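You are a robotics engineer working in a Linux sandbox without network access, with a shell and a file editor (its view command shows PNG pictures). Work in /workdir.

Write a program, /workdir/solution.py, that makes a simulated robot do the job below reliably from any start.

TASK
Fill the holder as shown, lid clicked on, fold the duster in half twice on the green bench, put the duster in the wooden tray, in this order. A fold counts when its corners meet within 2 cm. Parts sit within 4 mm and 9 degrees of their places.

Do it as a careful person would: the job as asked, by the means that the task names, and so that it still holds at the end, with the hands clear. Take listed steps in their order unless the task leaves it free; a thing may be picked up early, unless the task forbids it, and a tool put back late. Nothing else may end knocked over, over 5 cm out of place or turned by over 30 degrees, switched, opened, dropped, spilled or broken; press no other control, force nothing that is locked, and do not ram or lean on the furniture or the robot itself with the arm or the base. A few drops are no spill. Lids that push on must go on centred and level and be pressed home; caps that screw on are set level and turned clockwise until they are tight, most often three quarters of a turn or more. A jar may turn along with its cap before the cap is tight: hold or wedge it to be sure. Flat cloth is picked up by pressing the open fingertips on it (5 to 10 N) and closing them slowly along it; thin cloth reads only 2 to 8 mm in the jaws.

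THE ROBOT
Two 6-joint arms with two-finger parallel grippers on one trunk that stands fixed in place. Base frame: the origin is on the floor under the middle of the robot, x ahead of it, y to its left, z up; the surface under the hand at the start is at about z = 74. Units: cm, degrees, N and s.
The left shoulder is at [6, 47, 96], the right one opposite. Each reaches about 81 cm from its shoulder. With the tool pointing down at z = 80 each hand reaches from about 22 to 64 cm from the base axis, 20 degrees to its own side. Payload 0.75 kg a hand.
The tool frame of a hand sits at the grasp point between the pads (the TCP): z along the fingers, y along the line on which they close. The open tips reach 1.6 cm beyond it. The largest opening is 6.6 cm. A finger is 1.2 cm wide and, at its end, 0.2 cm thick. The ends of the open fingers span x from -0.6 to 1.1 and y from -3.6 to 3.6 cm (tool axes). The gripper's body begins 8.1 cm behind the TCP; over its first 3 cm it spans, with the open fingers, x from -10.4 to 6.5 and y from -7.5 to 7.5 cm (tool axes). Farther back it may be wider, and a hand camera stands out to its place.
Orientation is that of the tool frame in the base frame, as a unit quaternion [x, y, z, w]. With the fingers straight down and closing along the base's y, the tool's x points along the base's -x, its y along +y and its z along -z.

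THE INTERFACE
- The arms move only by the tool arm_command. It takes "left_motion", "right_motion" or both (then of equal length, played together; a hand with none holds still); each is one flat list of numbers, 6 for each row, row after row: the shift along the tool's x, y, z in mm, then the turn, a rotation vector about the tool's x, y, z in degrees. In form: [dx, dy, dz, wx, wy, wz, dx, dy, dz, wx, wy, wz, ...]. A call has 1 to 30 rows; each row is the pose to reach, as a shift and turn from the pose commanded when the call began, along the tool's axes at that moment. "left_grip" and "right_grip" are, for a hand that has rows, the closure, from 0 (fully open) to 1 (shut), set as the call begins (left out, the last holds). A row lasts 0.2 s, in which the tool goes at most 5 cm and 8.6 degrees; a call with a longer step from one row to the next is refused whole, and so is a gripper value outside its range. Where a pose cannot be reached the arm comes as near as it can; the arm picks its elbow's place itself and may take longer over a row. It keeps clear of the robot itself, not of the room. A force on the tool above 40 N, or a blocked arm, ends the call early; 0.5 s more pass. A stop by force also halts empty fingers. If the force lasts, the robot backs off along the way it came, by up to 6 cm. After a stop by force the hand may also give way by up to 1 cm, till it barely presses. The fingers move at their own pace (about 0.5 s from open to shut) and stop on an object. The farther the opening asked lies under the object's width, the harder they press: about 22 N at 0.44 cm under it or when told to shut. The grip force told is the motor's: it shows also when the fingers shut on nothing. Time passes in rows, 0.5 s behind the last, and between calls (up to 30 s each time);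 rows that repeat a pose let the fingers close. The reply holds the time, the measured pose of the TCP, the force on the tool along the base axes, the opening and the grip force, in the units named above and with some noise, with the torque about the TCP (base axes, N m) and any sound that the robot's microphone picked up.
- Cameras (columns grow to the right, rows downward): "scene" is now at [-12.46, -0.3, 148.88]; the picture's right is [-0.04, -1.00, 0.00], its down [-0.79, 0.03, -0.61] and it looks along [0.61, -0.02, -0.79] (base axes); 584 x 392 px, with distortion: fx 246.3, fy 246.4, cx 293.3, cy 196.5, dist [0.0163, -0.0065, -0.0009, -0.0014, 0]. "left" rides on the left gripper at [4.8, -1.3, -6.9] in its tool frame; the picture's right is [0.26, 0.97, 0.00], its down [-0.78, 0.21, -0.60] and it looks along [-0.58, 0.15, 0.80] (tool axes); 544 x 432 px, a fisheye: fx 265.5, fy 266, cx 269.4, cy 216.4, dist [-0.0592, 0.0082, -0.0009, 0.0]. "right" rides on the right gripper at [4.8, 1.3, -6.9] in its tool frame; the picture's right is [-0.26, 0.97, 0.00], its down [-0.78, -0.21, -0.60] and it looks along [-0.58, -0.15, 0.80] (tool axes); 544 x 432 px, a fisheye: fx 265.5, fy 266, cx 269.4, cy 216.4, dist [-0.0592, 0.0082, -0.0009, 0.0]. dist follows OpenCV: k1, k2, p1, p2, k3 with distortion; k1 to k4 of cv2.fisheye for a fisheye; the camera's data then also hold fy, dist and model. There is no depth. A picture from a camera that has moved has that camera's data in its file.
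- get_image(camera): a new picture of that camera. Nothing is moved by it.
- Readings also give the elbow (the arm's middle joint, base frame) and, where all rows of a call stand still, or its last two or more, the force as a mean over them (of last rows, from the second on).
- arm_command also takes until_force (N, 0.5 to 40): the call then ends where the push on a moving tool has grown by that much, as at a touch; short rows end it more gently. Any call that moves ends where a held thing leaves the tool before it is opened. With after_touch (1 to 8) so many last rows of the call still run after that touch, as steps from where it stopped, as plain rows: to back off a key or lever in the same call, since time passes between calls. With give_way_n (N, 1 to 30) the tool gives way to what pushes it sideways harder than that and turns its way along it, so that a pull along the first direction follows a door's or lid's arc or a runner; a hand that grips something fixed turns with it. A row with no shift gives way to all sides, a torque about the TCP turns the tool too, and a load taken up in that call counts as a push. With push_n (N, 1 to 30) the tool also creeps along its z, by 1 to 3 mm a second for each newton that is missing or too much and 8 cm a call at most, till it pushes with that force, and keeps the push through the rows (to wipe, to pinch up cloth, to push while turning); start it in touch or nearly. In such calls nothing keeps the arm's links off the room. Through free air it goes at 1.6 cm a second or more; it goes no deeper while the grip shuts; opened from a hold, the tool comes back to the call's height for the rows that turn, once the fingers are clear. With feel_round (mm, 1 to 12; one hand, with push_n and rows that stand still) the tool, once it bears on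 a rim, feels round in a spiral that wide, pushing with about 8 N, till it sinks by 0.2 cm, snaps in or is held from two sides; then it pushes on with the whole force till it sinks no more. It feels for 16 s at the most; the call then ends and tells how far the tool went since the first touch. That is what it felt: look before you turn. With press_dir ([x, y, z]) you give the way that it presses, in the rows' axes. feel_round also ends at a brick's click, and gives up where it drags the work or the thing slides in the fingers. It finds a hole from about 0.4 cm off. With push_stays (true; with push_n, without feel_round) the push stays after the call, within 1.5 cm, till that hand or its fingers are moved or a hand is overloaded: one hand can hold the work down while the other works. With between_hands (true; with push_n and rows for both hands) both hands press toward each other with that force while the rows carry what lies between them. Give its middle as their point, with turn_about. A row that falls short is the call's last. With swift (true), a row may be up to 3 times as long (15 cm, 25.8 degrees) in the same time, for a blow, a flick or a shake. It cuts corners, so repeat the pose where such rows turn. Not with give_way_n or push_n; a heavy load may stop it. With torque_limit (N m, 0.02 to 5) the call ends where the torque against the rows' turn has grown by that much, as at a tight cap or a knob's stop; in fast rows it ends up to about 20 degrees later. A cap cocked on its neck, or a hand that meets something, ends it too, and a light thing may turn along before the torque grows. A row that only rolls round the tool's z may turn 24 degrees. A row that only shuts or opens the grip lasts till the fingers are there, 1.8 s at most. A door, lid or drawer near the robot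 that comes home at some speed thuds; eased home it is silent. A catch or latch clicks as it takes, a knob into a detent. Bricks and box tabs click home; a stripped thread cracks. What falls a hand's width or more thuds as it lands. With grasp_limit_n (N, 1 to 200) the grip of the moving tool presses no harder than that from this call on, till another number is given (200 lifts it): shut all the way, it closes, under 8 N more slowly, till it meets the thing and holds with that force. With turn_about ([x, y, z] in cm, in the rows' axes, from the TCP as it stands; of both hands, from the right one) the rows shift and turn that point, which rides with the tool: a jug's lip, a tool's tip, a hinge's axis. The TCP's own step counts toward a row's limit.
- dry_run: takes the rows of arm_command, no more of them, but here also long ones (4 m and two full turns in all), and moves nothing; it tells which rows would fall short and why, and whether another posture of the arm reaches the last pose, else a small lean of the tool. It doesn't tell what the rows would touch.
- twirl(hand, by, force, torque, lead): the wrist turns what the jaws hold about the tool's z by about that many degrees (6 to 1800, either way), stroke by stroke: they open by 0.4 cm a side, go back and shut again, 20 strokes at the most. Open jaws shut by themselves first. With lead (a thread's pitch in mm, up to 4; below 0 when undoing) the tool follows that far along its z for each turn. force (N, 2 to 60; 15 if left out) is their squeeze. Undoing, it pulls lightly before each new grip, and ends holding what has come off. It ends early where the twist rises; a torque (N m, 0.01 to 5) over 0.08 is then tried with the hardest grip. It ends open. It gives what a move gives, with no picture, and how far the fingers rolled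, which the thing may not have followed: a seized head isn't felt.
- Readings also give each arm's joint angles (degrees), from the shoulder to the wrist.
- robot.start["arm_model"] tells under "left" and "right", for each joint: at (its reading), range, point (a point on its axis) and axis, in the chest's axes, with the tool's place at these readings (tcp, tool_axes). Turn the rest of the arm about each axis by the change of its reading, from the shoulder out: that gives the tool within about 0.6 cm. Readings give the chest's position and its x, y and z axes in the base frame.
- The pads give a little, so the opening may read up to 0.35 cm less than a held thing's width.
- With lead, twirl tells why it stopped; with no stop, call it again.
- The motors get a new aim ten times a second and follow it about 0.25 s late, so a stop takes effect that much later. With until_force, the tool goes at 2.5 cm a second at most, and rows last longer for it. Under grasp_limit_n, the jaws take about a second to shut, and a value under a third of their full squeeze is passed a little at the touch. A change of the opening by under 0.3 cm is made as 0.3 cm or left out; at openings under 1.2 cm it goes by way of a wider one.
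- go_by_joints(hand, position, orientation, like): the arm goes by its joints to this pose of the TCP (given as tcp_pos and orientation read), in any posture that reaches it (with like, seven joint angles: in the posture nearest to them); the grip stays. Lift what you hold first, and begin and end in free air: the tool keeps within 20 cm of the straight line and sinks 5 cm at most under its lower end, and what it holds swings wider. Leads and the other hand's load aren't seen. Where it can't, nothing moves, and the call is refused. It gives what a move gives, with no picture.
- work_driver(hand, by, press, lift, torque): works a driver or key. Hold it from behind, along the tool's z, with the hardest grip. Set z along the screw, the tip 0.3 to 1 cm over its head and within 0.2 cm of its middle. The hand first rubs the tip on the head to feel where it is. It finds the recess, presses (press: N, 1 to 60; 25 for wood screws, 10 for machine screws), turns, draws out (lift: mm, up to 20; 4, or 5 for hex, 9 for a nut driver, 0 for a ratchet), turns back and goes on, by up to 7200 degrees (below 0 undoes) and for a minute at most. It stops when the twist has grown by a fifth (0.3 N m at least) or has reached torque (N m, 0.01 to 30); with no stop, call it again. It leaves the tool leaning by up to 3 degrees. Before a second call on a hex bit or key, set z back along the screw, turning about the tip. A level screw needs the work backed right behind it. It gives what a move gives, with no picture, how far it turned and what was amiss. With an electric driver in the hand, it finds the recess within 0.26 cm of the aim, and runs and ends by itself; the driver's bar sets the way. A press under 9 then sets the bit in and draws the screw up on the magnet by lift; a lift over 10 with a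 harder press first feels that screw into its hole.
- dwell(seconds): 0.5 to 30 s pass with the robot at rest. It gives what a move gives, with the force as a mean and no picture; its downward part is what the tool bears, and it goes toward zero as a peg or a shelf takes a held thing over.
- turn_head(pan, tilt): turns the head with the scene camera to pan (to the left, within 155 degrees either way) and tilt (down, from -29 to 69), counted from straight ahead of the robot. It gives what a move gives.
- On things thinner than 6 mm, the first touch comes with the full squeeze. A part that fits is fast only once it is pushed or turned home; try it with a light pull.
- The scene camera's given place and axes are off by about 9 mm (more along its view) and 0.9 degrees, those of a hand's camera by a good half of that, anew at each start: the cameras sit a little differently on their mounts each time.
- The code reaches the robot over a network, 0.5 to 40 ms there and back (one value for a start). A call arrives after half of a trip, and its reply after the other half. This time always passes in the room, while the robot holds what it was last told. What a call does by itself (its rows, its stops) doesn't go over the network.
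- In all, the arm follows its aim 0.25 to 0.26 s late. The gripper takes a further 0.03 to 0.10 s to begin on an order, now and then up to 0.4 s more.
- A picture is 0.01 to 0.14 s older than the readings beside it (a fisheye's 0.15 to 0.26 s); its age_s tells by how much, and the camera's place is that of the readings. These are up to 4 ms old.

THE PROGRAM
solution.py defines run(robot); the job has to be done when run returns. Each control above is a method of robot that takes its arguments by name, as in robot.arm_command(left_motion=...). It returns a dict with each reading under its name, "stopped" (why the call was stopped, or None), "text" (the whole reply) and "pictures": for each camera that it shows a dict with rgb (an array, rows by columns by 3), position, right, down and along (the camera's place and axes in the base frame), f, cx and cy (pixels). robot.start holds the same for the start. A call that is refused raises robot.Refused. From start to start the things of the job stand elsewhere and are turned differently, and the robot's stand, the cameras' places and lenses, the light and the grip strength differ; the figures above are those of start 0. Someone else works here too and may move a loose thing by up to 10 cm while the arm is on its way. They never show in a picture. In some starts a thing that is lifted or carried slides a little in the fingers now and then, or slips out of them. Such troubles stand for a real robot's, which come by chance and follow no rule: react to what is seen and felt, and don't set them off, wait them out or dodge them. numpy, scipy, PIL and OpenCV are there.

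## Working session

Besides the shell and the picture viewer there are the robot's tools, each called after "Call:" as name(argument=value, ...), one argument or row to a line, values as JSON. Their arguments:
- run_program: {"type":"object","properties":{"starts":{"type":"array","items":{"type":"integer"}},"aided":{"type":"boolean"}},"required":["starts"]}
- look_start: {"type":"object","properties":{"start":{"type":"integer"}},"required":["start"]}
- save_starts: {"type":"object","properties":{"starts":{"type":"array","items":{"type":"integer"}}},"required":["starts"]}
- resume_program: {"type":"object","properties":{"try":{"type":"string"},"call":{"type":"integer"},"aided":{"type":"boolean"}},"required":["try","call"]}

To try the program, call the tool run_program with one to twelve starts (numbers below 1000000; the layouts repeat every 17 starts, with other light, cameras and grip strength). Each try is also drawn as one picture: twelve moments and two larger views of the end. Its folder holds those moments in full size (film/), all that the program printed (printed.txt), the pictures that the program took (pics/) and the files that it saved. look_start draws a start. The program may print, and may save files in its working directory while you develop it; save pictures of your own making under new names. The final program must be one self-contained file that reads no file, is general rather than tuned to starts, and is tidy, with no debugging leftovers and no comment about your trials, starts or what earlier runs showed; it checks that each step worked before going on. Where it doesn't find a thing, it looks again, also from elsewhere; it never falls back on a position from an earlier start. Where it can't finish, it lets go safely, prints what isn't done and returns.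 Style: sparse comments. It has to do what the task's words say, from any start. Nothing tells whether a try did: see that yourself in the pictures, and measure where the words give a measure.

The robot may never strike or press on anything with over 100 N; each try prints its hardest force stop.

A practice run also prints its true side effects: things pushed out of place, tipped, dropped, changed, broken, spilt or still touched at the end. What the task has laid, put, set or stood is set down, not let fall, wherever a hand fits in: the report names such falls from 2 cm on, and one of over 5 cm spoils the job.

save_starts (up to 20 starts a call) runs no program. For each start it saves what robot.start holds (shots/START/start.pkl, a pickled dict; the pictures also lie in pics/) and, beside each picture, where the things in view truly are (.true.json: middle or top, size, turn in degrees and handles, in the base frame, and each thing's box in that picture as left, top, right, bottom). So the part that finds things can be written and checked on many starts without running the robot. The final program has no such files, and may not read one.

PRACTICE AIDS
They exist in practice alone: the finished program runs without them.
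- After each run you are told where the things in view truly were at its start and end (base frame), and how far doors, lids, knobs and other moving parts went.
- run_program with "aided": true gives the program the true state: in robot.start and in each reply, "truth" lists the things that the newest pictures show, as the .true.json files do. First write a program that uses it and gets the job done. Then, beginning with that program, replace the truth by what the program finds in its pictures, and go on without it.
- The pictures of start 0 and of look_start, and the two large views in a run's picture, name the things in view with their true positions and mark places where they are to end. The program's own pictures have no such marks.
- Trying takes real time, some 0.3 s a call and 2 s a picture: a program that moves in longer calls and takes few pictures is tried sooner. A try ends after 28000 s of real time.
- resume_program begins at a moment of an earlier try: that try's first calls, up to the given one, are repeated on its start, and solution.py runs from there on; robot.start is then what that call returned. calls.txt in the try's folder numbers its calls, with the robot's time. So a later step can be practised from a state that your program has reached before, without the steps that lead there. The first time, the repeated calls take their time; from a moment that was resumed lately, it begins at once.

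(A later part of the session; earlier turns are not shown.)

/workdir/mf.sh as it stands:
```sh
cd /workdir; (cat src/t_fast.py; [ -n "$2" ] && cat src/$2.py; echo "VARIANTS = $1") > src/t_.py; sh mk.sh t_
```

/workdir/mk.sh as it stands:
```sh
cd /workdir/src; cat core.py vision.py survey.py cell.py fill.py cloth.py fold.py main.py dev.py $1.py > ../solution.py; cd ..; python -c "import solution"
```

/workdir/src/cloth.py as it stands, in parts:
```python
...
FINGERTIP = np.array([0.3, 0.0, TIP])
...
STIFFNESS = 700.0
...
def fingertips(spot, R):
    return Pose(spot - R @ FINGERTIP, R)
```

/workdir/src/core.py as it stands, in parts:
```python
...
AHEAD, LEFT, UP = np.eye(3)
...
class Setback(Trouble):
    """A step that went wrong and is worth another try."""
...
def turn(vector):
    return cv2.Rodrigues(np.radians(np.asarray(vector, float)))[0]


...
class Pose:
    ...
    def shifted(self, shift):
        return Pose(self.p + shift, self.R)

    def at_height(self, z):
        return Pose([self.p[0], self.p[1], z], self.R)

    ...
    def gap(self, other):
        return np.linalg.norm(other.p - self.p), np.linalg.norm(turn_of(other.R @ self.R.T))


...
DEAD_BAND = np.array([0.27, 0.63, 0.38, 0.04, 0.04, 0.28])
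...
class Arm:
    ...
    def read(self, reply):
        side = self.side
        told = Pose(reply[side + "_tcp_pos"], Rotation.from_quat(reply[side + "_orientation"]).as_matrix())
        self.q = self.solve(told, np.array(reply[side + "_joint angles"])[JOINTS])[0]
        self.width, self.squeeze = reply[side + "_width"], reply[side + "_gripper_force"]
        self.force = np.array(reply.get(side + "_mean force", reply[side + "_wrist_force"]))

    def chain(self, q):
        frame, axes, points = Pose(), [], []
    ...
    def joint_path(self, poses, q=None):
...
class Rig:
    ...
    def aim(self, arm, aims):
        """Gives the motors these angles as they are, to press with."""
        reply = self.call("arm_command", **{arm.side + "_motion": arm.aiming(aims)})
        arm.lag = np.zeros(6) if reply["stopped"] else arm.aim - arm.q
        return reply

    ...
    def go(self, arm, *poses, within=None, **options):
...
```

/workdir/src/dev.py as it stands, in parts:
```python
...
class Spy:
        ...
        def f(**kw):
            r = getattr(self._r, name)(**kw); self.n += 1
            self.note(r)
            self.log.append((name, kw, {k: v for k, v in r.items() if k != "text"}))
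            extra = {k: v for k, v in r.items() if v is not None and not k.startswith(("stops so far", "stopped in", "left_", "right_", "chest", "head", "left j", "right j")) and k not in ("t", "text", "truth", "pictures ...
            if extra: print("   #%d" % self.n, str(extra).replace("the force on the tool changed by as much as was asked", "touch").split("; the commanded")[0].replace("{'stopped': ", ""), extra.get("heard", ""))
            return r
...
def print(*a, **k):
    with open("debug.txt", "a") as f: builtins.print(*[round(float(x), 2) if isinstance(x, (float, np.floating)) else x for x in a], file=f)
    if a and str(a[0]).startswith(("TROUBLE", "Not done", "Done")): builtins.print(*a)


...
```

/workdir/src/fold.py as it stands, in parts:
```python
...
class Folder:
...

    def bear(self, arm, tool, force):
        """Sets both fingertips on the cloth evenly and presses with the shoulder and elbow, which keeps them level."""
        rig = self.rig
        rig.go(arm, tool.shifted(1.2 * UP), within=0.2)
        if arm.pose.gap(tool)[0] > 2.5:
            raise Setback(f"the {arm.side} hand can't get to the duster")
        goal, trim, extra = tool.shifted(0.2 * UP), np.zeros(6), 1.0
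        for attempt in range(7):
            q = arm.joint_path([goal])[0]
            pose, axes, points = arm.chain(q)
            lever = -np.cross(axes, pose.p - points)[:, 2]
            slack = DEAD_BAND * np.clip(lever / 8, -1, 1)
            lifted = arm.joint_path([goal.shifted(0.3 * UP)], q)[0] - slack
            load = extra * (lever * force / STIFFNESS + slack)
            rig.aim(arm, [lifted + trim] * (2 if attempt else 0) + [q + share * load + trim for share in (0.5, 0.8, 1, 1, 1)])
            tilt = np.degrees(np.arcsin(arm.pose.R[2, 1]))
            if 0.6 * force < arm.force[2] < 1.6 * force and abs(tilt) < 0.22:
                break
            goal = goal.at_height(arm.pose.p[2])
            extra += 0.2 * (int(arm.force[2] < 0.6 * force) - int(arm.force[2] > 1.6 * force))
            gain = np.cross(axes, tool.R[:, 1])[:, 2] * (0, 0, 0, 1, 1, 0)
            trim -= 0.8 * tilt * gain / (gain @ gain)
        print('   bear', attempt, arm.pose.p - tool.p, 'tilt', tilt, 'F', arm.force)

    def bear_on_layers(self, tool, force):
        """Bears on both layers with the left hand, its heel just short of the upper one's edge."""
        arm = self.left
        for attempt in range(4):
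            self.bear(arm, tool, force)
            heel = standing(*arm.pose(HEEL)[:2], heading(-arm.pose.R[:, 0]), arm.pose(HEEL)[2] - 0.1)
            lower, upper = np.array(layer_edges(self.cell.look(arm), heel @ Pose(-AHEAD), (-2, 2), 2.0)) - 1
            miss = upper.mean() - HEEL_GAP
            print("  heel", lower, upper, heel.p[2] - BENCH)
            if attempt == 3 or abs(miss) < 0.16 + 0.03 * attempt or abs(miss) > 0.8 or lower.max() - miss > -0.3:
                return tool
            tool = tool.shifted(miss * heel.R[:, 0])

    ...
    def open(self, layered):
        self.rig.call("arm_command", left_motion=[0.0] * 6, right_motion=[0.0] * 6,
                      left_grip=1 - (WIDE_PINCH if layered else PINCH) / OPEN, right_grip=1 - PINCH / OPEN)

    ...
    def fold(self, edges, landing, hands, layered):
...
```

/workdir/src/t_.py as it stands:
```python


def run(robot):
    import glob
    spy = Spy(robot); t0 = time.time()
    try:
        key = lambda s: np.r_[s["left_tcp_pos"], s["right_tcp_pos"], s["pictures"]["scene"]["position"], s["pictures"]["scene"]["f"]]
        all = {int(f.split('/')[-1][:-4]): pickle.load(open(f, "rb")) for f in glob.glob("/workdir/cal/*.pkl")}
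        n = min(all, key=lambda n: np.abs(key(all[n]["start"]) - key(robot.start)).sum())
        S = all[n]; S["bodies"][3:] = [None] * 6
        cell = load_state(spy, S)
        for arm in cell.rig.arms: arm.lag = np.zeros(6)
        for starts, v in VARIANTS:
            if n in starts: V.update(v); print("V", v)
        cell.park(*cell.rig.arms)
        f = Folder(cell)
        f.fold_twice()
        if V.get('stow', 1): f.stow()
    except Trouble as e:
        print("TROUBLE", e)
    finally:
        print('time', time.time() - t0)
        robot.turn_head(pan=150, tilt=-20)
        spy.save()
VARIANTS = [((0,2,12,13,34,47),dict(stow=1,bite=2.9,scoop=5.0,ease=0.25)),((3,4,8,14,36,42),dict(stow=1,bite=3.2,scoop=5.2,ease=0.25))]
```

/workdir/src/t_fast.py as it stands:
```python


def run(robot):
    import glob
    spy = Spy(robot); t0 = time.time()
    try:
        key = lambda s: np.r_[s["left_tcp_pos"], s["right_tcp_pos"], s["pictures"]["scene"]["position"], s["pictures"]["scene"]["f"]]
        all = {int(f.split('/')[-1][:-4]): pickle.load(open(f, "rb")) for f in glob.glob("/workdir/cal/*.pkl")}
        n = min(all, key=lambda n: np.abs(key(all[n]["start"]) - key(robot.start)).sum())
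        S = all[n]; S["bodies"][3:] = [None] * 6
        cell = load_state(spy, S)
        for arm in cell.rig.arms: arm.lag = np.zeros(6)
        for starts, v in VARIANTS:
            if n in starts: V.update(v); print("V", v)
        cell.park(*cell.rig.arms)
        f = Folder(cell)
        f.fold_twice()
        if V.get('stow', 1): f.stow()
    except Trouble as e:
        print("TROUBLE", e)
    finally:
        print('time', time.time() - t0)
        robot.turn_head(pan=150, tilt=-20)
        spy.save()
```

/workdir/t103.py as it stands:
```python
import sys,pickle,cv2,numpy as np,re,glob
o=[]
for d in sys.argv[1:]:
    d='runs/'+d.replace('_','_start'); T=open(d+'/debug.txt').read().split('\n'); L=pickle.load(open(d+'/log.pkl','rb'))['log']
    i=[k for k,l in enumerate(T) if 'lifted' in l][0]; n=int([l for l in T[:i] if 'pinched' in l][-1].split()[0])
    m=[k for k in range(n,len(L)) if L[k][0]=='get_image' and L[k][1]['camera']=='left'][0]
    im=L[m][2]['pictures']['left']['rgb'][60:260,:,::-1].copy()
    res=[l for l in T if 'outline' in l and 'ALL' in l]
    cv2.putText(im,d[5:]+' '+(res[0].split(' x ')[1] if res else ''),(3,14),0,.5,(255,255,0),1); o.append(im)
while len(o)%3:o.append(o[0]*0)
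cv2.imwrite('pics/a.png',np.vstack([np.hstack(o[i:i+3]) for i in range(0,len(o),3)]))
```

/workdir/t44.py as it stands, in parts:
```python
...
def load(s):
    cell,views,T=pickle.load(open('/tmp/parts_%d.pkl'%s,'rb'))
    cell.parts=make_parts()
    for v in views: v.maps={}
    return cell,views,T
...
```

```bash
cd /workdir; cat > t105.py <<'E'
import sys,pickle,numpy as np
np.set_printoptions(precision=2,suppress=True,linewidth=220)
for d in sys.argv[1:]:
    d='runs/'+d.replace('_','_start'); T=open(d+'/debug.txt').read().split('\n'); L=pickle.load(open(d+'/log.pkl','rb'))['log']
    i=[k for k,l in enumerate(T) if 'lifted' in l][0]; n=int([l for l in T[:i] if 'pinched' in l][-1].split()[0])
    m=max(k for k in range(n) if L[k][1].get('grasp_limit_n')); print(d); p=np.array(L[m-1][2]['left_tcp_pos']); pr=np.array(L[m-1][2]['right_tcp_pos'])
    for k in range(m-1,m+19):
        r=L[k][2]
        if L[k][0]=='arm_command' and (k<m+5 or 1): print('  ',k+1,np.array(r['left_tcp_pos'])-p,r['left_width'],r['left_gripper_force'],r['left_wrist_force'],'|',np.array(r['right_tcp_pos'])-pr,r['right_width'],r['stopped'] or '')
E
python t105.py 161_75 153_9 150_42 161_76; python t103.py 161_75 153_9 150_42; python - <<'E'
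import cv2,pickle,numpy as np
a=cv2.imread('/workdir/pics/a.png'); o=[]
for d in ('153_start9','150_start42','160_start8'):
    d='/workdir/runs/'+d; T=open(d+'/debug.txt').read().split('\n'); L=pickle.load(open(d+'/log.pkl','rb'))['log']
    i=[k for k,l in enumerate(T) if 'lifted' in l][0]; n=int([l for l in T[:i] if 'pinched' in l][-1].split()[0])
    o.append(L[n-2][2]['pictures']['left']['rgb'][60:260,:,::-1])
cv2.imwrite('/workdir/pics/a.png',np.vstack([a,np.hstack(o)]))
E
```

```text
runs/161_start75
   282 [0. 0. 0.] 5.51 0.2 [0.3, 0.8, 9.8] | [0. 0. 0.] 4.5 
   283 [0.17 0.13 0.  ] 0.25 17.2 [0.5, 1.0, 8.2] | [ 0.    0.01 -0.01] 0.18 
   284 [0.12 0.18 0.12] 0.25 17.3 [0.0, 0.6, 0.0] | [-0.08 -0.11  0.04] 0.18 
   285 [-0.27 -0.06  2.49] 0.25 16.8 [0.6, -3.2, -1.8] | [-0.01  0.    2.63] 0.18 
   287 [-9.14  2.65 17.8 ] 0.25 16.8 [-0.9, 2.8, -0.4] | [-19.15  -9.3   17.75] 0.18 
   288 [-9.41  2.54 17.92] 0.25 16.2 [0.2, -0.2, -0.4] | [-21.73  -9.87  17.8 ] 0.18 
   289 [-9.35  2.08 10.11] 0.25 16.9 [0.9, -0.4, -0.6] | [-21.88  -9.97  10.  ] 0.18 
   290 [-3.53  2.29  9.44] 0.25 16.2 [-1.0, 1.6, 0.0] | [-16.08 -10.04   9.21] 0.18 
   291 [2.02 2.2  8.28] 0.25 16.7 [0.5, 0.1, 0.4] | [-10.76  -9.99   7.74] 0.18 
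   292 [7.36 2.32 6.66] 0.25 17.0 [-2.3, 2.8, 1.0] | [-5.45 -9.83  5.98] 0.18 
   293 [12.02  2.49  3.17] 0.25 16.7 [-2.2, 2.0, -0.3] | [ 0.15 -9.79  3.3 ] 0.18 
   294 [12.05  2.49  3.32] 3.35 0.0 [-3.0, 3.2, 0.1] | [ 0.15 -9.79  3.3 ] 3.28 
   295 [12.89  2.42  7.23] 3.35 0.1 [4.0, -4.7, -0.1] | [ 0.61 -9.59  7.53] 3.28 
   298 [12.73  9.27  9.38] 3.35 0.2 [3.1, -2.1, 0.1] | [  0.78 -16.75   9.58] 3.28 
   299 [-1.61 55.32 26.24] 3.35 0.0 [-0.6, -0.2, -0.5] | [  0.78 -16.73   9.62] 3.28 
   300 [-1.61 55.33 26.25] 3.35 0.0 [-1.2, -1.0, -0.2] | [-12.93 -47.81  26.56] 3.28 
runs/153_start9
   53 [0. 0. 0.] 5.48 0.0 [0.1, 1.8, 9.4] | [0. 0. 0.] 4.51 
   54 [-0.04 -0.18  0.35] 0.35 28.9 [0.0, 2.1, 10.4] | [-0.07  0.05  0.02] 0.29 
   57 [ 0.   -0.3   0.53] 0.26 29.1 [-1.0, -0.6, 1.9] | [-0.03  0.03  0.03] 0.18 
   58 [-0.11  0.19  2.07] 0.24 29.1 [1.2, -3.6, -0.1] | [-0.15 -0.2   2.35] 0.18 
   60 [-8.23  3.44 17.55] 0.22 29.0 [0.7, -4.5, -0.7] | [-15.62  -8.17  17.98] 0.18 
   61 [-9.31  3.59 17.47] 0.22 28.8 [0.0, -1.5, -0.8] | [-21.78  -9.59  18.06] 0.18 
   63 [-9.34  3.38  9.57] 0.22 28.9 [0.5, -3.3, -0.7] | [-21.74  -9.72  10.  ] 0.18 
   64 [-3.66  3.78  8.11] 0.22 28.9 [-1.0, -1.8, -0.6] | [-16.42  -9.71   9.3 ] 0.18 
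   65 [1.85 3.69 6.7 ] 0.22 29.0 [-2.1, -0.7, -0.2] | [-11.   -9.7   7.9] 0.18 
   66 [7.41 3.58 4.6 ] 0.22 28.5 [-2.6, 0.5, 0.5] | [-5.19 -9.57  6.11] 0.18 
   67 [12.41  3.19  2.92] 0.22 28.8 [-3.4, 1.9, 0.0] | [-0.12 -9.81  3.76] 0.18 
   68 [12.6   3.28  2.89] 3.32 0.0 [1.9, -1.5, 0.1] | [  0.1  -10.04   3.76] 3.28 
   69 [13.34  3.56  6.21] 3.32 0.1 [2.7, -3.9, -0.9] | [ 0.69 -9.84  7.47] 3.28 
   70 [13.4   3.68 13.87] 3.32 0.0 [-1.8, 2.1, -1.6] | [ 0.68 -9.86  7.47] 3.28 
   71 [13.61 11.   15.92] 3.32 0.1 [0.0, -0.6, -1.5] | [  0.74 -16.74   9.45] 3.28 
   72 [-0.05 58.29 25.53] 3.32 0.0 [0.5, 0.7, 0.4] | [  0.66 -16.77   9.42] 3.28 
runs/150_start42
   64 [0. 0. 0.] 5.52 0.1 [-1.8, -0.6, 7.1] | [0. 0. 0.] 4.51 
   65 [0.19 0.16 0.02] 0.71 2.0 [0.6, 1.2, 6.5] | [ 0.   -0.01 -0.01] 0.76 
   68 [ 0.13 -0.08  2.81] 0.25 19.6 [0.8, -2.7, -0.4] | [-0.09  0.02  2.17] 0.18 
   70 [-8.22  2.76 18.23] 0.25 19.0 [0.9, -4.0, -0.4] | [-14.93  -8.32  17.42] 0.18 
   71 [-8.94  2.82 18.29] 0.25 19.2 [-0.1, 0.4, -0.6] | [-20.86  -9.82  17.48] 0.18 
   73 [-8.71  2.73 10.34] 0.25 19.4 [-1.1, 2.1, -0.4] | [-21.2   -9.76   9.31] 0.18 
   74 [-2.68  2.59  9.68] 0.25 18.9 [-0.2, 1.0, 0.3] | [-15.92 -10.     8.89] 0.18 
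   75 [2.87 2.45 8.22] 0.25 19.2 [-1.8, 1.5, -0.4] | [-10.63  -9.9    7.49] 0.18 
   76 [8.17 2.27 6.35] 0.25 19.5 [-3.1, 4.4, -0.3] | [-5.37 -9.7   5.64] 0.18 
   77 [13.2   2.31  3.72] 0.25 19.2 [-1.4, 1.4, 0.6] | [ 0.15 -9.74  3.26] 0.18 
   78 [13.26  2.29  3.57] 3.24 0.0 [2.5, -4.1, -0.6] | [ 0.23 -9.73  3.26] 3.29 
   79 [13.72  2.48  7.59] 3.24 0.0 [3.8, -3.9, -0.3] | [ 0.96 -9.56  7.09] 3.29 
   80 [13.71  2.49  7.6 ] 3.24 0.1 [3.3, -3.1, 0.4] | [ 0.94 -9.72 14.82] 3.29 
   81 [13.84  9.65  9.74] 3.24 0.1 [1.2, -2.0, -1.2] | [  1.04 -16.76  16.97] 3.29 
   82 [-0.03 55.95 26.17] 3.24 0.0 [-0.4, 0.1, -0.8] | [  0.99 -16.78  16.95] 3.29 
   83 [-0.04 55.96 26.14] 3.24 0.1 [0.1, 0.1, 0.3] | [-13.58 -47.45  26.6 ] 3.29 
runs/161_start76
   287 [0. 0. 0.] 5.49 0.1 [-0.5, 0.0, 5.6] | [0. 0. 0.] 4.5 
   288 [ 0.02  0.02 -0.01] 0.24 32.7 [-0.5, -0.3, 7.1] | [ 0.02  0.09 -0.03] 0.18 
   289 [-0.03  0.09  0.08] 0.24 32.9 [0.8, -1.6, -0.2] | [-0.02  0.12  0.17] 0.18 
   290 [ 0.08 -0.08  2.77] 0.24 32.8 [1.2, -3.8, -1.2] | [0.04 0.   2.65] 0.18 
   292 [-8.15  2.91 18.14] 0.24 32.4 [1.7, -4.2, -0.3] | [-15.16  -8.36  18.  ] 0.18 
   293 [-8.95  2.95 18.22] 0.24 32.4 [-0.4, 0.7, -1.1] | [-21.33  -9.69  18.11] 0.18 
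   294 [-8.42  2.57 10.3 ] 0.24 32.3 [0.1, -1.3, -0.9] | [-21.54 -10.01   9.65] 0.18 
   295 [-2.92  2.73  9.44] 0.24 32.5 [-1.1, 0.4, 0.4] | [-16.32 -10.08   9.  ] 0.18 
   296 [2.55 2.72 8.25] 0.24 32.7 [-1.4, 0.8, 0.0] | [-11.09  -9.99   7.7 ] 0.18 
   297 [7.84 2.6  5.82] 0.24 32.8 [3.4, -3.1, -0.3] | [ -5.64 -10.03   5.76] 0.18 
   298 [12.35  2.59  3.76] 0.24 32.9 [1.8, -3.1, 0.0] | [-0.75 -9.96  3.38] 0.18 
   299 [12.32  2.71  3.74] 3.36 0.1 [-0.6, 0.2, -1.5] | [-0.8  -9.99  3.42] 3.3 
   300 [13.18  2.53  7.75] 3.36 0.0 [3.0, -4.7, 0.1] | [ 0.35 -9.72  7.23] 3.3 
   303 [13.51  2.74  8.34] 3.36 0.1 [-0.5, 0.2, -0.7] | [  0.52 -10.1   15.07] 3.3 
   304 [13.28  9.6  10.  ] 3.36 0.1 [-0.6, 0.0, -0.8] | [  0.36 -16.95  17.37] 3.3 
   305 [-0.47 56.07 25.99] 3.36 0.0 [-0.1, 0.1, 0.4] | [  0.39 -16.93  17.41] 3.3 
   306 [-0.47 56.06 25.98] 3.36 0.0 [-0.1, 0.0, 0.6] | [-14.2  -47.2   26.52] 3.3 
```

View /workdir/pics/a.png

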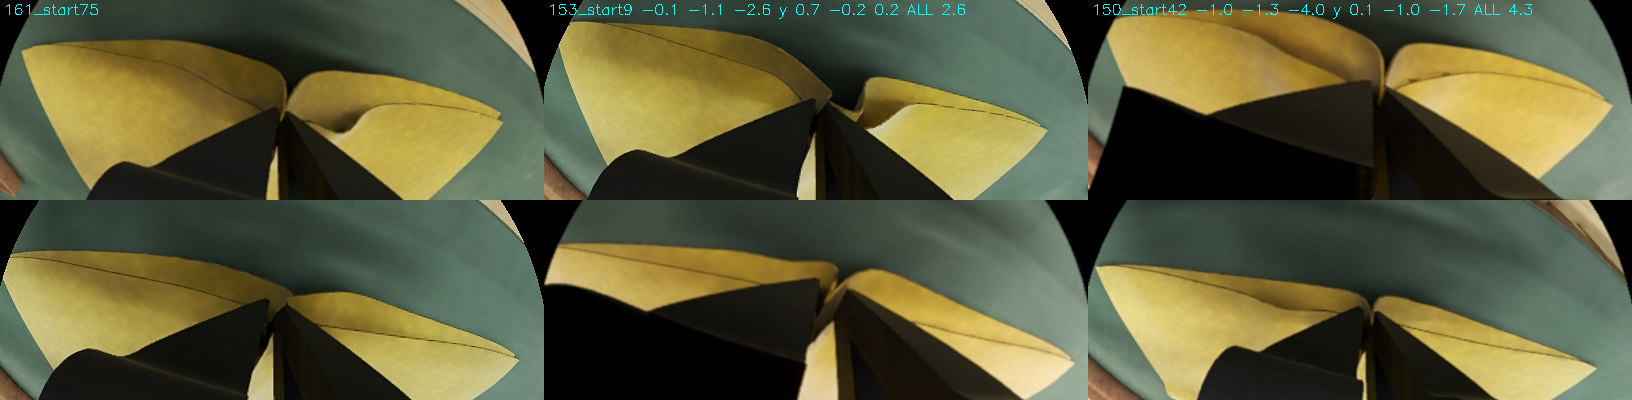

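```bash
cd /workdir; cat > t106.py <<'E'
import sys,pickle,glob,numpy as np
from scipy.spatial.transform import Rotation
np.set_printoptions(precision=2,suppress=True,linewidth=220)
for a in sys.argv[1:]:
  for d in sorted(glob.glob('runs/%s_*'%a),key=lambda d:int(d.split('start')[1])):
    L=pickle.load(open(d+'/log.pkl','rb'))['log']; o=[]
    for m,(name,kw,r) in enumerate(L):
        if kw.get('grasp_limit_n')==30 and 'left_grip' in kw and 'right_grip' in kw:
            for s in ('left','right'):
                def tq(r):
                    R=Rotation.from_quat(r[s+'_orientation']).as_matrix(); return np.array(r[s+'_wrist_torque'])@np.cross(R[:,1],[0,0,1]), np.array(r[s+'_wrist_force'])@R[:,1]
                k=m-1
                while L[k][0]!='arm_command' or s+'_motion' not in L[k][1]: k-=1
                j=k
                while L[j][0]!='arm_command' or s+'_motion' not in L[j][1] or L[j][2][s+'_wrist_force'][2]>2.5: j-=1
                r0=L[k][2]; F=r0[s+'_wrist_force'][2]
                o.append('air %5.2f b %5.2f(%4.1f) shut %5.2f F%3d'%(tq(L[j][2])[0],tq(r0)[0]/(F*r0[s+'_width']/200),tq(r0)[1],tq(r)[0],F))
    print(d[5:].replace('start','').ljust(6),' | '.join(o))
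print([k for k in r0])
E
python t106.py 161 160 150
```

```text
161_72 air  0.01 b -0.55( 1.3) shut -0.01 F  9 | air -0.00 b -0.19( 0.0) shut  0.02 F  6 | air  0.02 b -1.18(-0.5) shut  0.04 F  6 | air -0.04 b  0.72(-2.7) shut  0.05 F  6
161_73 air -0.03 b  0.76(-4.2) shut -0.02 F  9 | air  0.01 b -0.31( 0.5) shut  0.02 F 10 | air -0.02 b  0.18(-1.2) shut -0.05 F  7 | air -0.03 b  0.40(-0.5) shut  0.07 F  6
161_74 air  0.04 b -0.81(-1.8) shut -0.01 F  7 | air  0.05 b  0.78( 0.6) shut  0.06 F  9 | air  0.00 b -0.62( 0.5) shut -0.05 F  7 | air  0.10 b -0.24( 3.1) shut -0.04 F 10
161_75 air  0.03 b  0.90(-4.2) shut -0.01 F  8 | air  0.01 b -0.62( 1.3) shut  0.03 F  8 | air -0.04 b  0.92( 0.5) shut -0.10 F  7 | air  0.00 b -0.40(-1.0) shut -0.05 F  9
161_76 air -0.05 b  0.16(-0.4) shut  0.00 F  9 | air -0.04 b -0.20(-1.0) shut  0.06 F  8 | air -0.03 b  0.29(-0.4) shut  0.04 F  5 | air -0.01 b  0.55(-2.6) shut -0.01 F  5
161_77 air -0.01 b -0.94( 1.8) shut  0.01 F 12 | air -0.01 b -0.24( 1.3) shut -0.00 F  7 | air -0.00 b -0.04( 1.2) shut  0.01 F  8 | air  0.04 b  0.67(-0.4) shut -0.03 F  6
161_78 air  0.01 b  0.41(-0.9) shut -0.02 F  9 | air  0.04 b -0.06( 0.4) shut  0.00 F  9 | air  0.03 b -0.13(-1.5) shut  0.02 F 10 | air -0.02 b  0.00( 0.6) shut -0.01 F  9
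161_79 air  0.04 b  0.81(-0.7) shut  0.06 F 10 | air -0.04 b -0.22( 1.3) shut  0.02 F  9 | air  0.01 b  0.24(-0.4) shut -0.01 F  5 | air  0.03 b  0.79(-1.3) shut -0.01 F  5
160_0  air -0.01 b -0.11(-1.9) shut  0.02 F  7 | air  0.03 b -0.80(-1.9) shut  0.04 F  9 | air  0.05 b -0.78(-2.0) shut  0.04 F  6 | air  0.00 b -0.56( 0.8) shut  0.01 F  7
160_2  air  0.00 b  0.10(-1.2) shut  0.00 F  8 | air  0.01 b -0.28(-0.1) shut  0.01 F  7 | air  0.01 b  0.47(-0.2) shut  0.05 F  6 | air  0.00 b  0.24(-0.0) shut -0.03 F  7
160_3  air  0.03 b -0.02( 0.9) shut  0.03 F  6 | air -0.00 b  0.76(-0.7) shut  0.03 F  8 | air -0.02 b -0.05(-0.2) shut -0.02 F 10 | air  0.01 b -0.04(-1.5) shut  0.02 F  8
160_4  air  0.02 b -0.62(-1.2) shut -0.01 F  4 | air  0.01 b  0.21(-1.6) shut  0.03 F  8 | air -0.04 b -0.49( 1.4) shut  0.00 F  8 | air -0.02 b  0.11(-2.7) shut  0.01 F  7
160_8  air -0.03 b  0.33( 1.2) shut  0.03 F 11 | air  0.06 b -0.87( 1.4) shut -0.03 F  7 | air  0.04 b  0.80( 1.4) shut -0.09 F  7 | air  0.03 b  1.07(-1.3) shut  0.05 F  6
160_12 air  0.01 b  0.72(-1.5) shut  0.03 F  7 | air  0.05 b  0.41( 0.7) shut  0.05 F  9 | air -0.05 b  0.03( 0.3) shut -0.06 F  9 | air -0.04 b  0.24( 1.9) shut  0.04 F  7
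160_13 air  0.02 b -1.07( 0.2) shut -0.05 F 10 | air -0.03 b  0.75(-1.3) shut  0.05 F 10 | air -0.01 b  0.34( 1.4) shut -0.03 F  9 | air -0.00 b  0.32( 1.4) shut -0.07 F 11
160_14 air  0.04 b  0.32(-0.1) shut -0.00 F  6 | air -0.03 b -0.06( 0.7) shut -0.02 F  7 | air -0.05 b -0.20( 0.9) shut  0.01 F  7 | air -0.02 b  0.66(-1.5) shut -0.04 F  5
160_34 air  0.01 b  0.71(-1.3) shut  0.00 F  8 | air  0.05 b -0.88( 0.3) shut -0.05 F  7 | air  0.01 b -0.50( 0.1) shut -0.04 F  5 | air -0.01 b  0.09(-1.4) shut  0.02 F  5
160_36 air -0.01 b  0.43(-1.6) shut -0.01 F 11 | air  0.03 b -0.65(-0.1) shut -0.05 F 10 | air  0.04 b  0.23(-0.6) shut -0.07 F 12 | air -0.01 b  0.44(-2.6) shut  0.03 F  7
160_42 air  0.01 b -0.31( 0.6) shut -0.04 F  8 | air -0.02 b -0.96( 0.3) shut -0.04 F  5 | air  0.03 b  0.15( 0.8) shut  0.03 F  7 | air -0.01 b -0.57(-1.1) shut -0.05 F  9
160_47 air  0.00 b  0.84(-0.8) shut -0.00 F  8 | air -0.05 b  0.26( 0.9) shut -0.03 F  9 | air  0.03 b -0.53(-1.3) shut -0.03 F  7 | air  0.02 b  0.64(-1.4) shut  0.02 F  7
150_0  air -0.03 b  0.70(-1.8) shut  0.02 F  7 | air  0.02 b -0.59( 1.4) shut  0.04 F  9 | air  0.01 b -0.86(-0.3) shut  0.04 F  7 | air -0.02 b -0.13(-2.4) shut -0.04 F  7
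150_2  air -0.02 b -0.44(-1.4) shut  0.00 F 10 | air -0.03 b -0.17( 1.3) shut  0.01 F 10 | air -0.02 b  0.39( 0.7) shut -0.03 F  8 | air -0.00 b  0.92(-3.0) shut  0.02 F  8
150_3  air -0.01 b  0.06( 0.3) shut  0.00 F  6 | air  0.08 b  0.16( 0.5) shut -0.05 F  9 | air  0.05 b  0.57(-1.0) shut  0.00 F  6 | air -0.02 b  0.84(-0.9) shut  0.03 F  7
150_4  air  0.01 b -0.83( 0.9) shut -0.05 F 10 | air  0.03 b -0.39( 0.2) shut  0.01 F  6 | air  0.01 b -0.47( 1.4) shut  0.04 F  7 | air -0.00 b  0.13(-1.6) shut  0.02 F  5
150_8  air  0.04 b -0.18( 1.0) shut -0.03 F  9 | air -0.02 b -0.77( 0.6) shut  0.09 F  7 | air  0.00 b  1.26(-0.7) shut -0.02 F  9 | air -0.03 b  0.31(-1.0) shut  0.06 F  7
150_9  air -0.00 b -0.48( 0.8) shut -0.05 F  9 | air -0.04 b  0.65(-0.2) shut  0.05 F  9 | air -0.02 b -0.13( 1.0) shut  0.01 F  7 | air -0.01 b -0.03(-0.0) shut -0.02 F  9
150_12 air -0.01 b  0.58(-0.5) shut  0.06 F  8 | air  0.06 b -0.14( 0.3) shut -0.00 F  8 | air -0.01 b  0.15( 1.4) shut -0.01 F  8 | air  0.01 b  0.75(-0.7) shut -0.05 F  6
150_13 air  0.01 b -0.05(-0.3) shut  0.05 F  9 | air -0.05 b -0.36( 2.2) shut  0.01 F  9 | air -0.04 b  0.03( 3.2) shut -0.00 F 10 | air  0.04 b  0.21( 2.2) shut  0.02 F 10
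150_34 air -0.04 b -0.29( 0.8) shut -0.02 F  8 | air -0.05 b -0.60( 0.4) shut  0.09 F  9 | air  0.05 b -0.65(-0.1) shut -0.06 F  6 | air  0.02 b -0.79( 0.3) shut  0.00 F 10
150_36 air  0.01 b  0.35(-2.1) shut  0.06 F 10 | air  0.04 b -1.10( 1.5) shut  0.02 F  9 | air -0.01 b  0.02( 0.6) shut  0.05 F  9 | air -0.00 b  0.45(-1.4) shut  0.01 F  6
150_38 air  0.02 b -0.64( 0.6) shut  0.05 F  9 | air -0.03 b  0.18(-0.5) shut  0.06 F  9 | air -0.04 b  0.22(-0.3) shut  0.00 F  8 | air  0.04 b  0.19(-2.5) shut  0.03 F  7
150_42 air -0.04 b  0.61(-2.4) shut  0.03 F  7 | air  0.01 b  0.11(-0.2) shut  0.04 F  8 | air  0.07 b  1.06(-0.2) shut  0.02 F  6 | air  0.01 b  0.90(-2.4) shut  0.02 F  6
['stopped', 't', 'left_tcp_pos', 'left_orientation', 'left_wrist_force', 'left_mean force', 'left_wrist_torque', 'left_width', 'left_gripper_force', 'left_joint angles', 'left_elbow', 'right_tcp_pos', 'right_orientation', 'right_wrist_force', 'right_mean force', 'right_wrist_torque', 'right_width', 'right_gripper_force', 'right_joint angles', 'right_elbow', "right joints allow a turn about the tool's z of", 'chest position', 'chest axes', 'head pan, tilt', 'truth', 'pictures']
```

```bash
cd /workdir; cp src/fold.py src/fold_161.py; python - <<'E'
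s=open('src/core.py').read()
s=s.replace("""reply[side + "_wrist_force"]))
""","""reply[side + "_wrist_force"]))
        self.torque = np.array(reply[side + "_wrist_torque"])
""")
open('src/core.py','w').write(s)
s=open('src/fold.py').read()
a=s.index("    def bear(self"); b=s.index("    def bear_on_layers")
s=s[:a]+'''    def bear(self, arm, tool, force):
        """Presses both fingertips evenly on the cloth with the shoulder and elbow; gives the tool as it was levelled."""
        rig = self.rig
        rig.go(arm, tool.shifted(1.2 * UP), within=0.2)
        if arm.pose.gap(tool)[0] > 2.5:
            raise Setback(f"the {arm.side} hand can't get to the duster")
        height, extra, axis = tool.p[2] + 0.2, 1.0, np.cross(tool.R[:, 1], UP)
        for attempt in range(8):
            q, lifted = arm.joint_path([tool.at_height(height), tool.at_height(height + 0.3)])
            pose, axes, points = arm.chain(q)
            lever = -np.cross(axes, pose.p - points)[:, 2]
            slack = DEAD_BAND * np.clip(lever / 8, -1, 1)
            load = extra * (lever * force / STIFFNESS + slack)
            rig.aim(arm, [lifted - slack] * (2 if attempt else 0) + [q + share * load for share in (0.5, 0.8, 1, 1, 1)])
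            # The torque tells how much more of the load lies on one fingertip than on the other.
            uneven = np.clip(200 * arm.torque @ axis / (max(arm.force[2], 5) * arm.width), -1, 1)
            print('   try', attempt, 'b', uneven, 'tilt', np.degrees(np.arcsin(arm.pose.R[2, 1])), 'F', arm.force[2])
            if 0.6 * force < arm.force[2] < 1.6 * force and abs(uneven) < 0.45:
                break
            height = arm.pose.p[2]
            extra += 0.2 * (int(arm.force[2] < 0.6 * force) - int(arm.force[2] > 1.6 * force))
            tool = fingertips(tool(FINGERTIP), turn(0.5 * uneven * axis) @ tool.R)
        print('   bear', attempt, arm.pose.p - tool.p, 'tilt', uneven, 'F', arm.force)
        return tool

'''+s[b:]
s=s.replace("            self.bear(arm, tool, force)\n            heel","            tool = self.bear(arm, tool, force)\n            heel")
open('src/fold.py','w').write(s)
E
sh mf.sh "[(tuple(range(100)),dict(stow=0))]"
```

```text
(no output)
```

Call:
run_program(
  starts=[0,3,8,9,35,42],
  aided=true,
)

```text
start 0: the program ran to its end; ended at 172 s after 90 calls; force stops 0; side effects: none; picture: runs/162_start0/film.png
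truly, at the start (base frame, cm): polish tin middle [42.6, 28.0, 76.1], turned -127.0 degrees; lemon oil bottle middle [49.0, 45.1, 78.7], turned 162.0 degrees; round wax brush middle [49.6, 22.2, 79.6], turned -173.0 degrees; pale filler stick middle [43.6, 42.2, 77.1], turned 76.0 degrees; dark filler stick middle [29.1, 27.3, 77.1], turned -91.0 degrees; red lid middle [39.0, 18.1, 74.6], turned 103.0 degrees; duster middle [49.1, -3.8, 74.0], its own corners [[31.6, 14.1, 74.1], [31.5, -20.2, 74.1], [65.7, -21.0, 74.1], [65.8, 13.4, 74.1]], 100% lying open; green bench top [65.0, -3.0, 74.0], turned -90.0 degrees; wooden tray top [45.5, -36.4, 74.5], turned -105.0 degrees; wooden tray middle [45.5, -36.4, 75.5], turned -105.0 degrees; leaflet middle [80.7, 25.6, 87.3], turned -107.0 degrees
truly, at the end (base frame, cm): duster middle [37.9, -8.4, 74.5], its own corners [[31.1, 0.6, 74.1], [31.2, 0.8, 74.3], [30.5, 0.9, 74.2], [30.6, -0.1, 74.1]], 27% lying open; green bench top [65.0, -3.0, 74.0], turned -90.0 degrees; wooden tray top [45.5, -36.4, 74.5], turned -105.0 degrees; wooden tray middle [45.5, -36.4, 75.5], turned -105.0 degrees

start 3: the program ran to its end; ended at 169 s after 89 calls; force stops 0; side effects: none; picture: runs/162_start3/film.png
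truly, at the start (base frame, cm): polish tin middle [36.4, 29.0, 76.1], turned -5.0 degrees; lemon oil bottle middle [26.7, 48.6, 78.7], turned 24.0 degrees; round wax brush middle [24.7, 40.5, 79.6], turned -137.0 degrees; pale filler stick middle [30.2, 33.5, 77.1], turned -83.0 degrees; dark filler stick middle [39.6, 57.8, 77.1], turned -53.0 degrees; red lid middle [27.3, 26.4, 74.6], turned 106.0 degrees; duster middle [39.9, 1.3, 74.0], its own corners [[20.8, 17.4, 74.1], [24.1, -16.8, 74.1], [58.1, -14.1, 74.1], [54.8, 20.0, 74.1]], 100% lying open; green bench top [60.0, 2.0, 74.0], turned -90.0 degrees; wooden tray middle [47.4, -35.8, 75.5], turned -75.0 degrees
truly, at the end (base frame, cm): duster middle [36.9, -9.1, 74.5], its own corners [[29.5, -0.7, 74.1], [29.0, -0.9, 74.3], [28.3, -0.8, 74.2], [28.7, -1.7, 74.1]], 27% lying open; green bench top [60.0, 2.0, 74.0], turned -90.0 degrees; wooden tray top [47.4, -35.8, 74.5], turned -75.0 degrees; wooden tray middle [47.4, -35.8, 75.5], turned -75.0 degrees

start 8: the program ran to its end; ended at 174 s after 94 calls; force stops 0; side effects: none; picture: runs/162_start8/film.png
truly, at the start (base frame, cm): polish tin middle [40.7, 20.7, 76.1], turned -104.0 degrees; lemon oil bottle middle [41.3, 39.5, 78.7], turned -97.0 degrees; round wax brush middle [49.6, 29.5, 79.6], turned 103.0 degrees; pale filler stick middle [37.8, 32.3, 77.1], turned 117.0 degrees; dark filler stick middle [56.9, 46.0, 77.1], turned -82.0 degrees; red lid middle [29.5, 40.2, 74.6], turned 76.0 degrees; duster middle [47.6, -4.9, 74.0], its own corners [[30.5, 13.4, 74.1], [29.7, -20.9, 74.1], [63.8, -22.4, 74.1], [64.6, 11.8, 74.1]], 100% lying open; green bench top [65.0, -3.0, 74.0], turned -90.0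 degrees; wooden tray top [55.9, -43.3, 74.5], turned -63.0 degrees
truly, at the end (base frame, cm): duster middle [36.5, -9.1, 74.6], its own corners [[29.0, -0.8, 74.1], [28.9, -0.7, 74.3], [28.8, 0.0, 74.2], [28.9, -1.0, 74.1]], 27% lying open; green bench top [65.0, -3.0, 74.0], turned -90.0 degrees; wooden tray top [55.9, -43.3, 74.5], turned -63.0 degrees; wooden tray middle [55.9, -43.3, 75.5], turned -63.0 degrees

start 9: the program ran to its end; ended at 174 s after 92 calls; force stops 0; side effects: none; picture: runs/162_start9/film.png
truly, at the start (base frame, cm): polish tin middle [40.1, 29.4, 76.1], turned 36.0 degrees; lemon oil bottle middle [41.5, 17.8, 78.7], turned 180.0 degrees; round wax brush middle [41.0, 39.8, 79.6], turned -85.0 degrees; pale filler stick middle [32.5, 30.5, 77.1], turned -55.0 degrees; dark filler stick middle [47.7, 43.1, 77.1], turned 42.0 degrees; red lid middle [41.7, 47.8, 74.6], turned 80.0 degrees; duster middle [44.3, -3.4, 74.0], its own corners [[25.5, 13.2, 74.1], [28.0, -21.1, 74.1], [62.2, -19.3, 74.1], [59.7, 15.0, 74.1]], 100% lying open; green bench top [65.0, -3.0, 74.0], turned -90.0 degrees; wooden tray top [55.9, -44.2, 74.5], turned -75.0 degrees
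truly, at the end (base frame, cm): duster middle [36.9, -8.8, 74.8], its own corners [[29.2, -1.0, 74.1], [29.3, -0.7, 74.4], [28.7, -0.2, 74.2], [28.8, -1.4, 74.1]], 27% lying open; green bench top [65.0, -3.0, 74.0], turned -90.0 degrees; wooden tray top [55.9, -44.2, 74.5], turned -75.0 degrees; wooden tray middle [55.9, -44.2, 75.5], turned -75.0 degrees

start 35: the program ran to its end; ended at 188 s after 100 calls; force stops 0; side effects: none; picture: runs/162_start35/film.png
truly, at the start (base frame, cm): polish tin middle [43.2, 41.5, 76.1], turned 173.0 degrees; lemon oil bottle middle [53.6, 24.0, 78.7], turned 21.0 degrees; round wax brush middle [43.6, 18.5, 79.6], turned 106.0 degrees; pale filler stick middle [43.3, 31.1, 77.1], turned -120.0 degrees; dark filler stick middle [36.4, 28.2, 77.1], turned -25.0 degrees; red lid middle [35.8, 20.1, 74.6], turned -146.0 degrees; duster middle [55.4, -4.8, 74.0], its own corners [[37.5, 12.7, 74.1], [38.3, -21.7, 74.1], [72.4, -21.5, 74.1], [71.6, 12.8, 74.1]], 100% lying open; green bench top [70.0, -8.0, 74.0], turned -90.0 degrees; wooden tray top [57.9, -45.8, 74.5], turned -88.0 degrees
truly, at the end (base frame, cm): duster middle [38.3, -8.9, 74.6], its own corners [[30.6, -0.6, 74.1], [30.9, -0.4, 74.3], [30.2, -0.3, 74.2], [30.3, -1.1, 74.1]], 27% lying open; green bench top [70.0, -8.0, 74.0], turned -90.0 degrees; wooden tray top [57.9, -45.8, 74.5], turned -88.0 degrees; wooden tray middle [57.9, -45.8, 75.5], turned -88.0 degrees

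start 42: the program ran to its end; ended at 163 s after 85 calls; force stops 0; side effects: none; picture: runs/162_start42/film.png
truly, at the start (base frame, cm): polish tin middle [40.7, 20.7, 76.1], turned -104.0 degrees; lemon oil bottle middle [41.3, 39.5, 78.7], turned -97.0 degrees; round wax brush middle [49.6, 29.5, 79.6], turned 103.0 degrees; pale filler stick middle [37.8, 32.3, 77.1], turned 117.0 degrees; dark filler stick middle [56.9, 46.0, 77.1], turned -82.0 degrees; red lid middle [29.5, 40.2, 74.6], turned 76.0 degrees; duster middle [47.6, -4.9, 74.0], its own corners [[30.5, 13.4, 74.1], [29.7, -20.9, 74.1], [63.8, -22.4, 74.1], [64.6, 11.9, 74.1]], 100% lying open; green bench top [65.0, -3.0, 74.0], turned -90.0 degrees; wooden tray top [55.9, -43.3, 74.5], turned -63.0 degrees
truly, at the end (base frame, cm): duster middle [36.7, -9.1, 74.5], its own corners [[29.4, -0.1, 74.1], [29.3, -0.6, 74.4], [28.9, -0.3, 74.3], [29.2, -1.1, 74.2]], 27% lying open; green bench top [65.0, -3.0, 74.0], turned -90.0 degrees; wooden tray top [55.9, -43.3, 74.5], turned -63.0 degrees; wooden tray middle [55.9, -43.3, 75.5], turned -63.0 degrees
```

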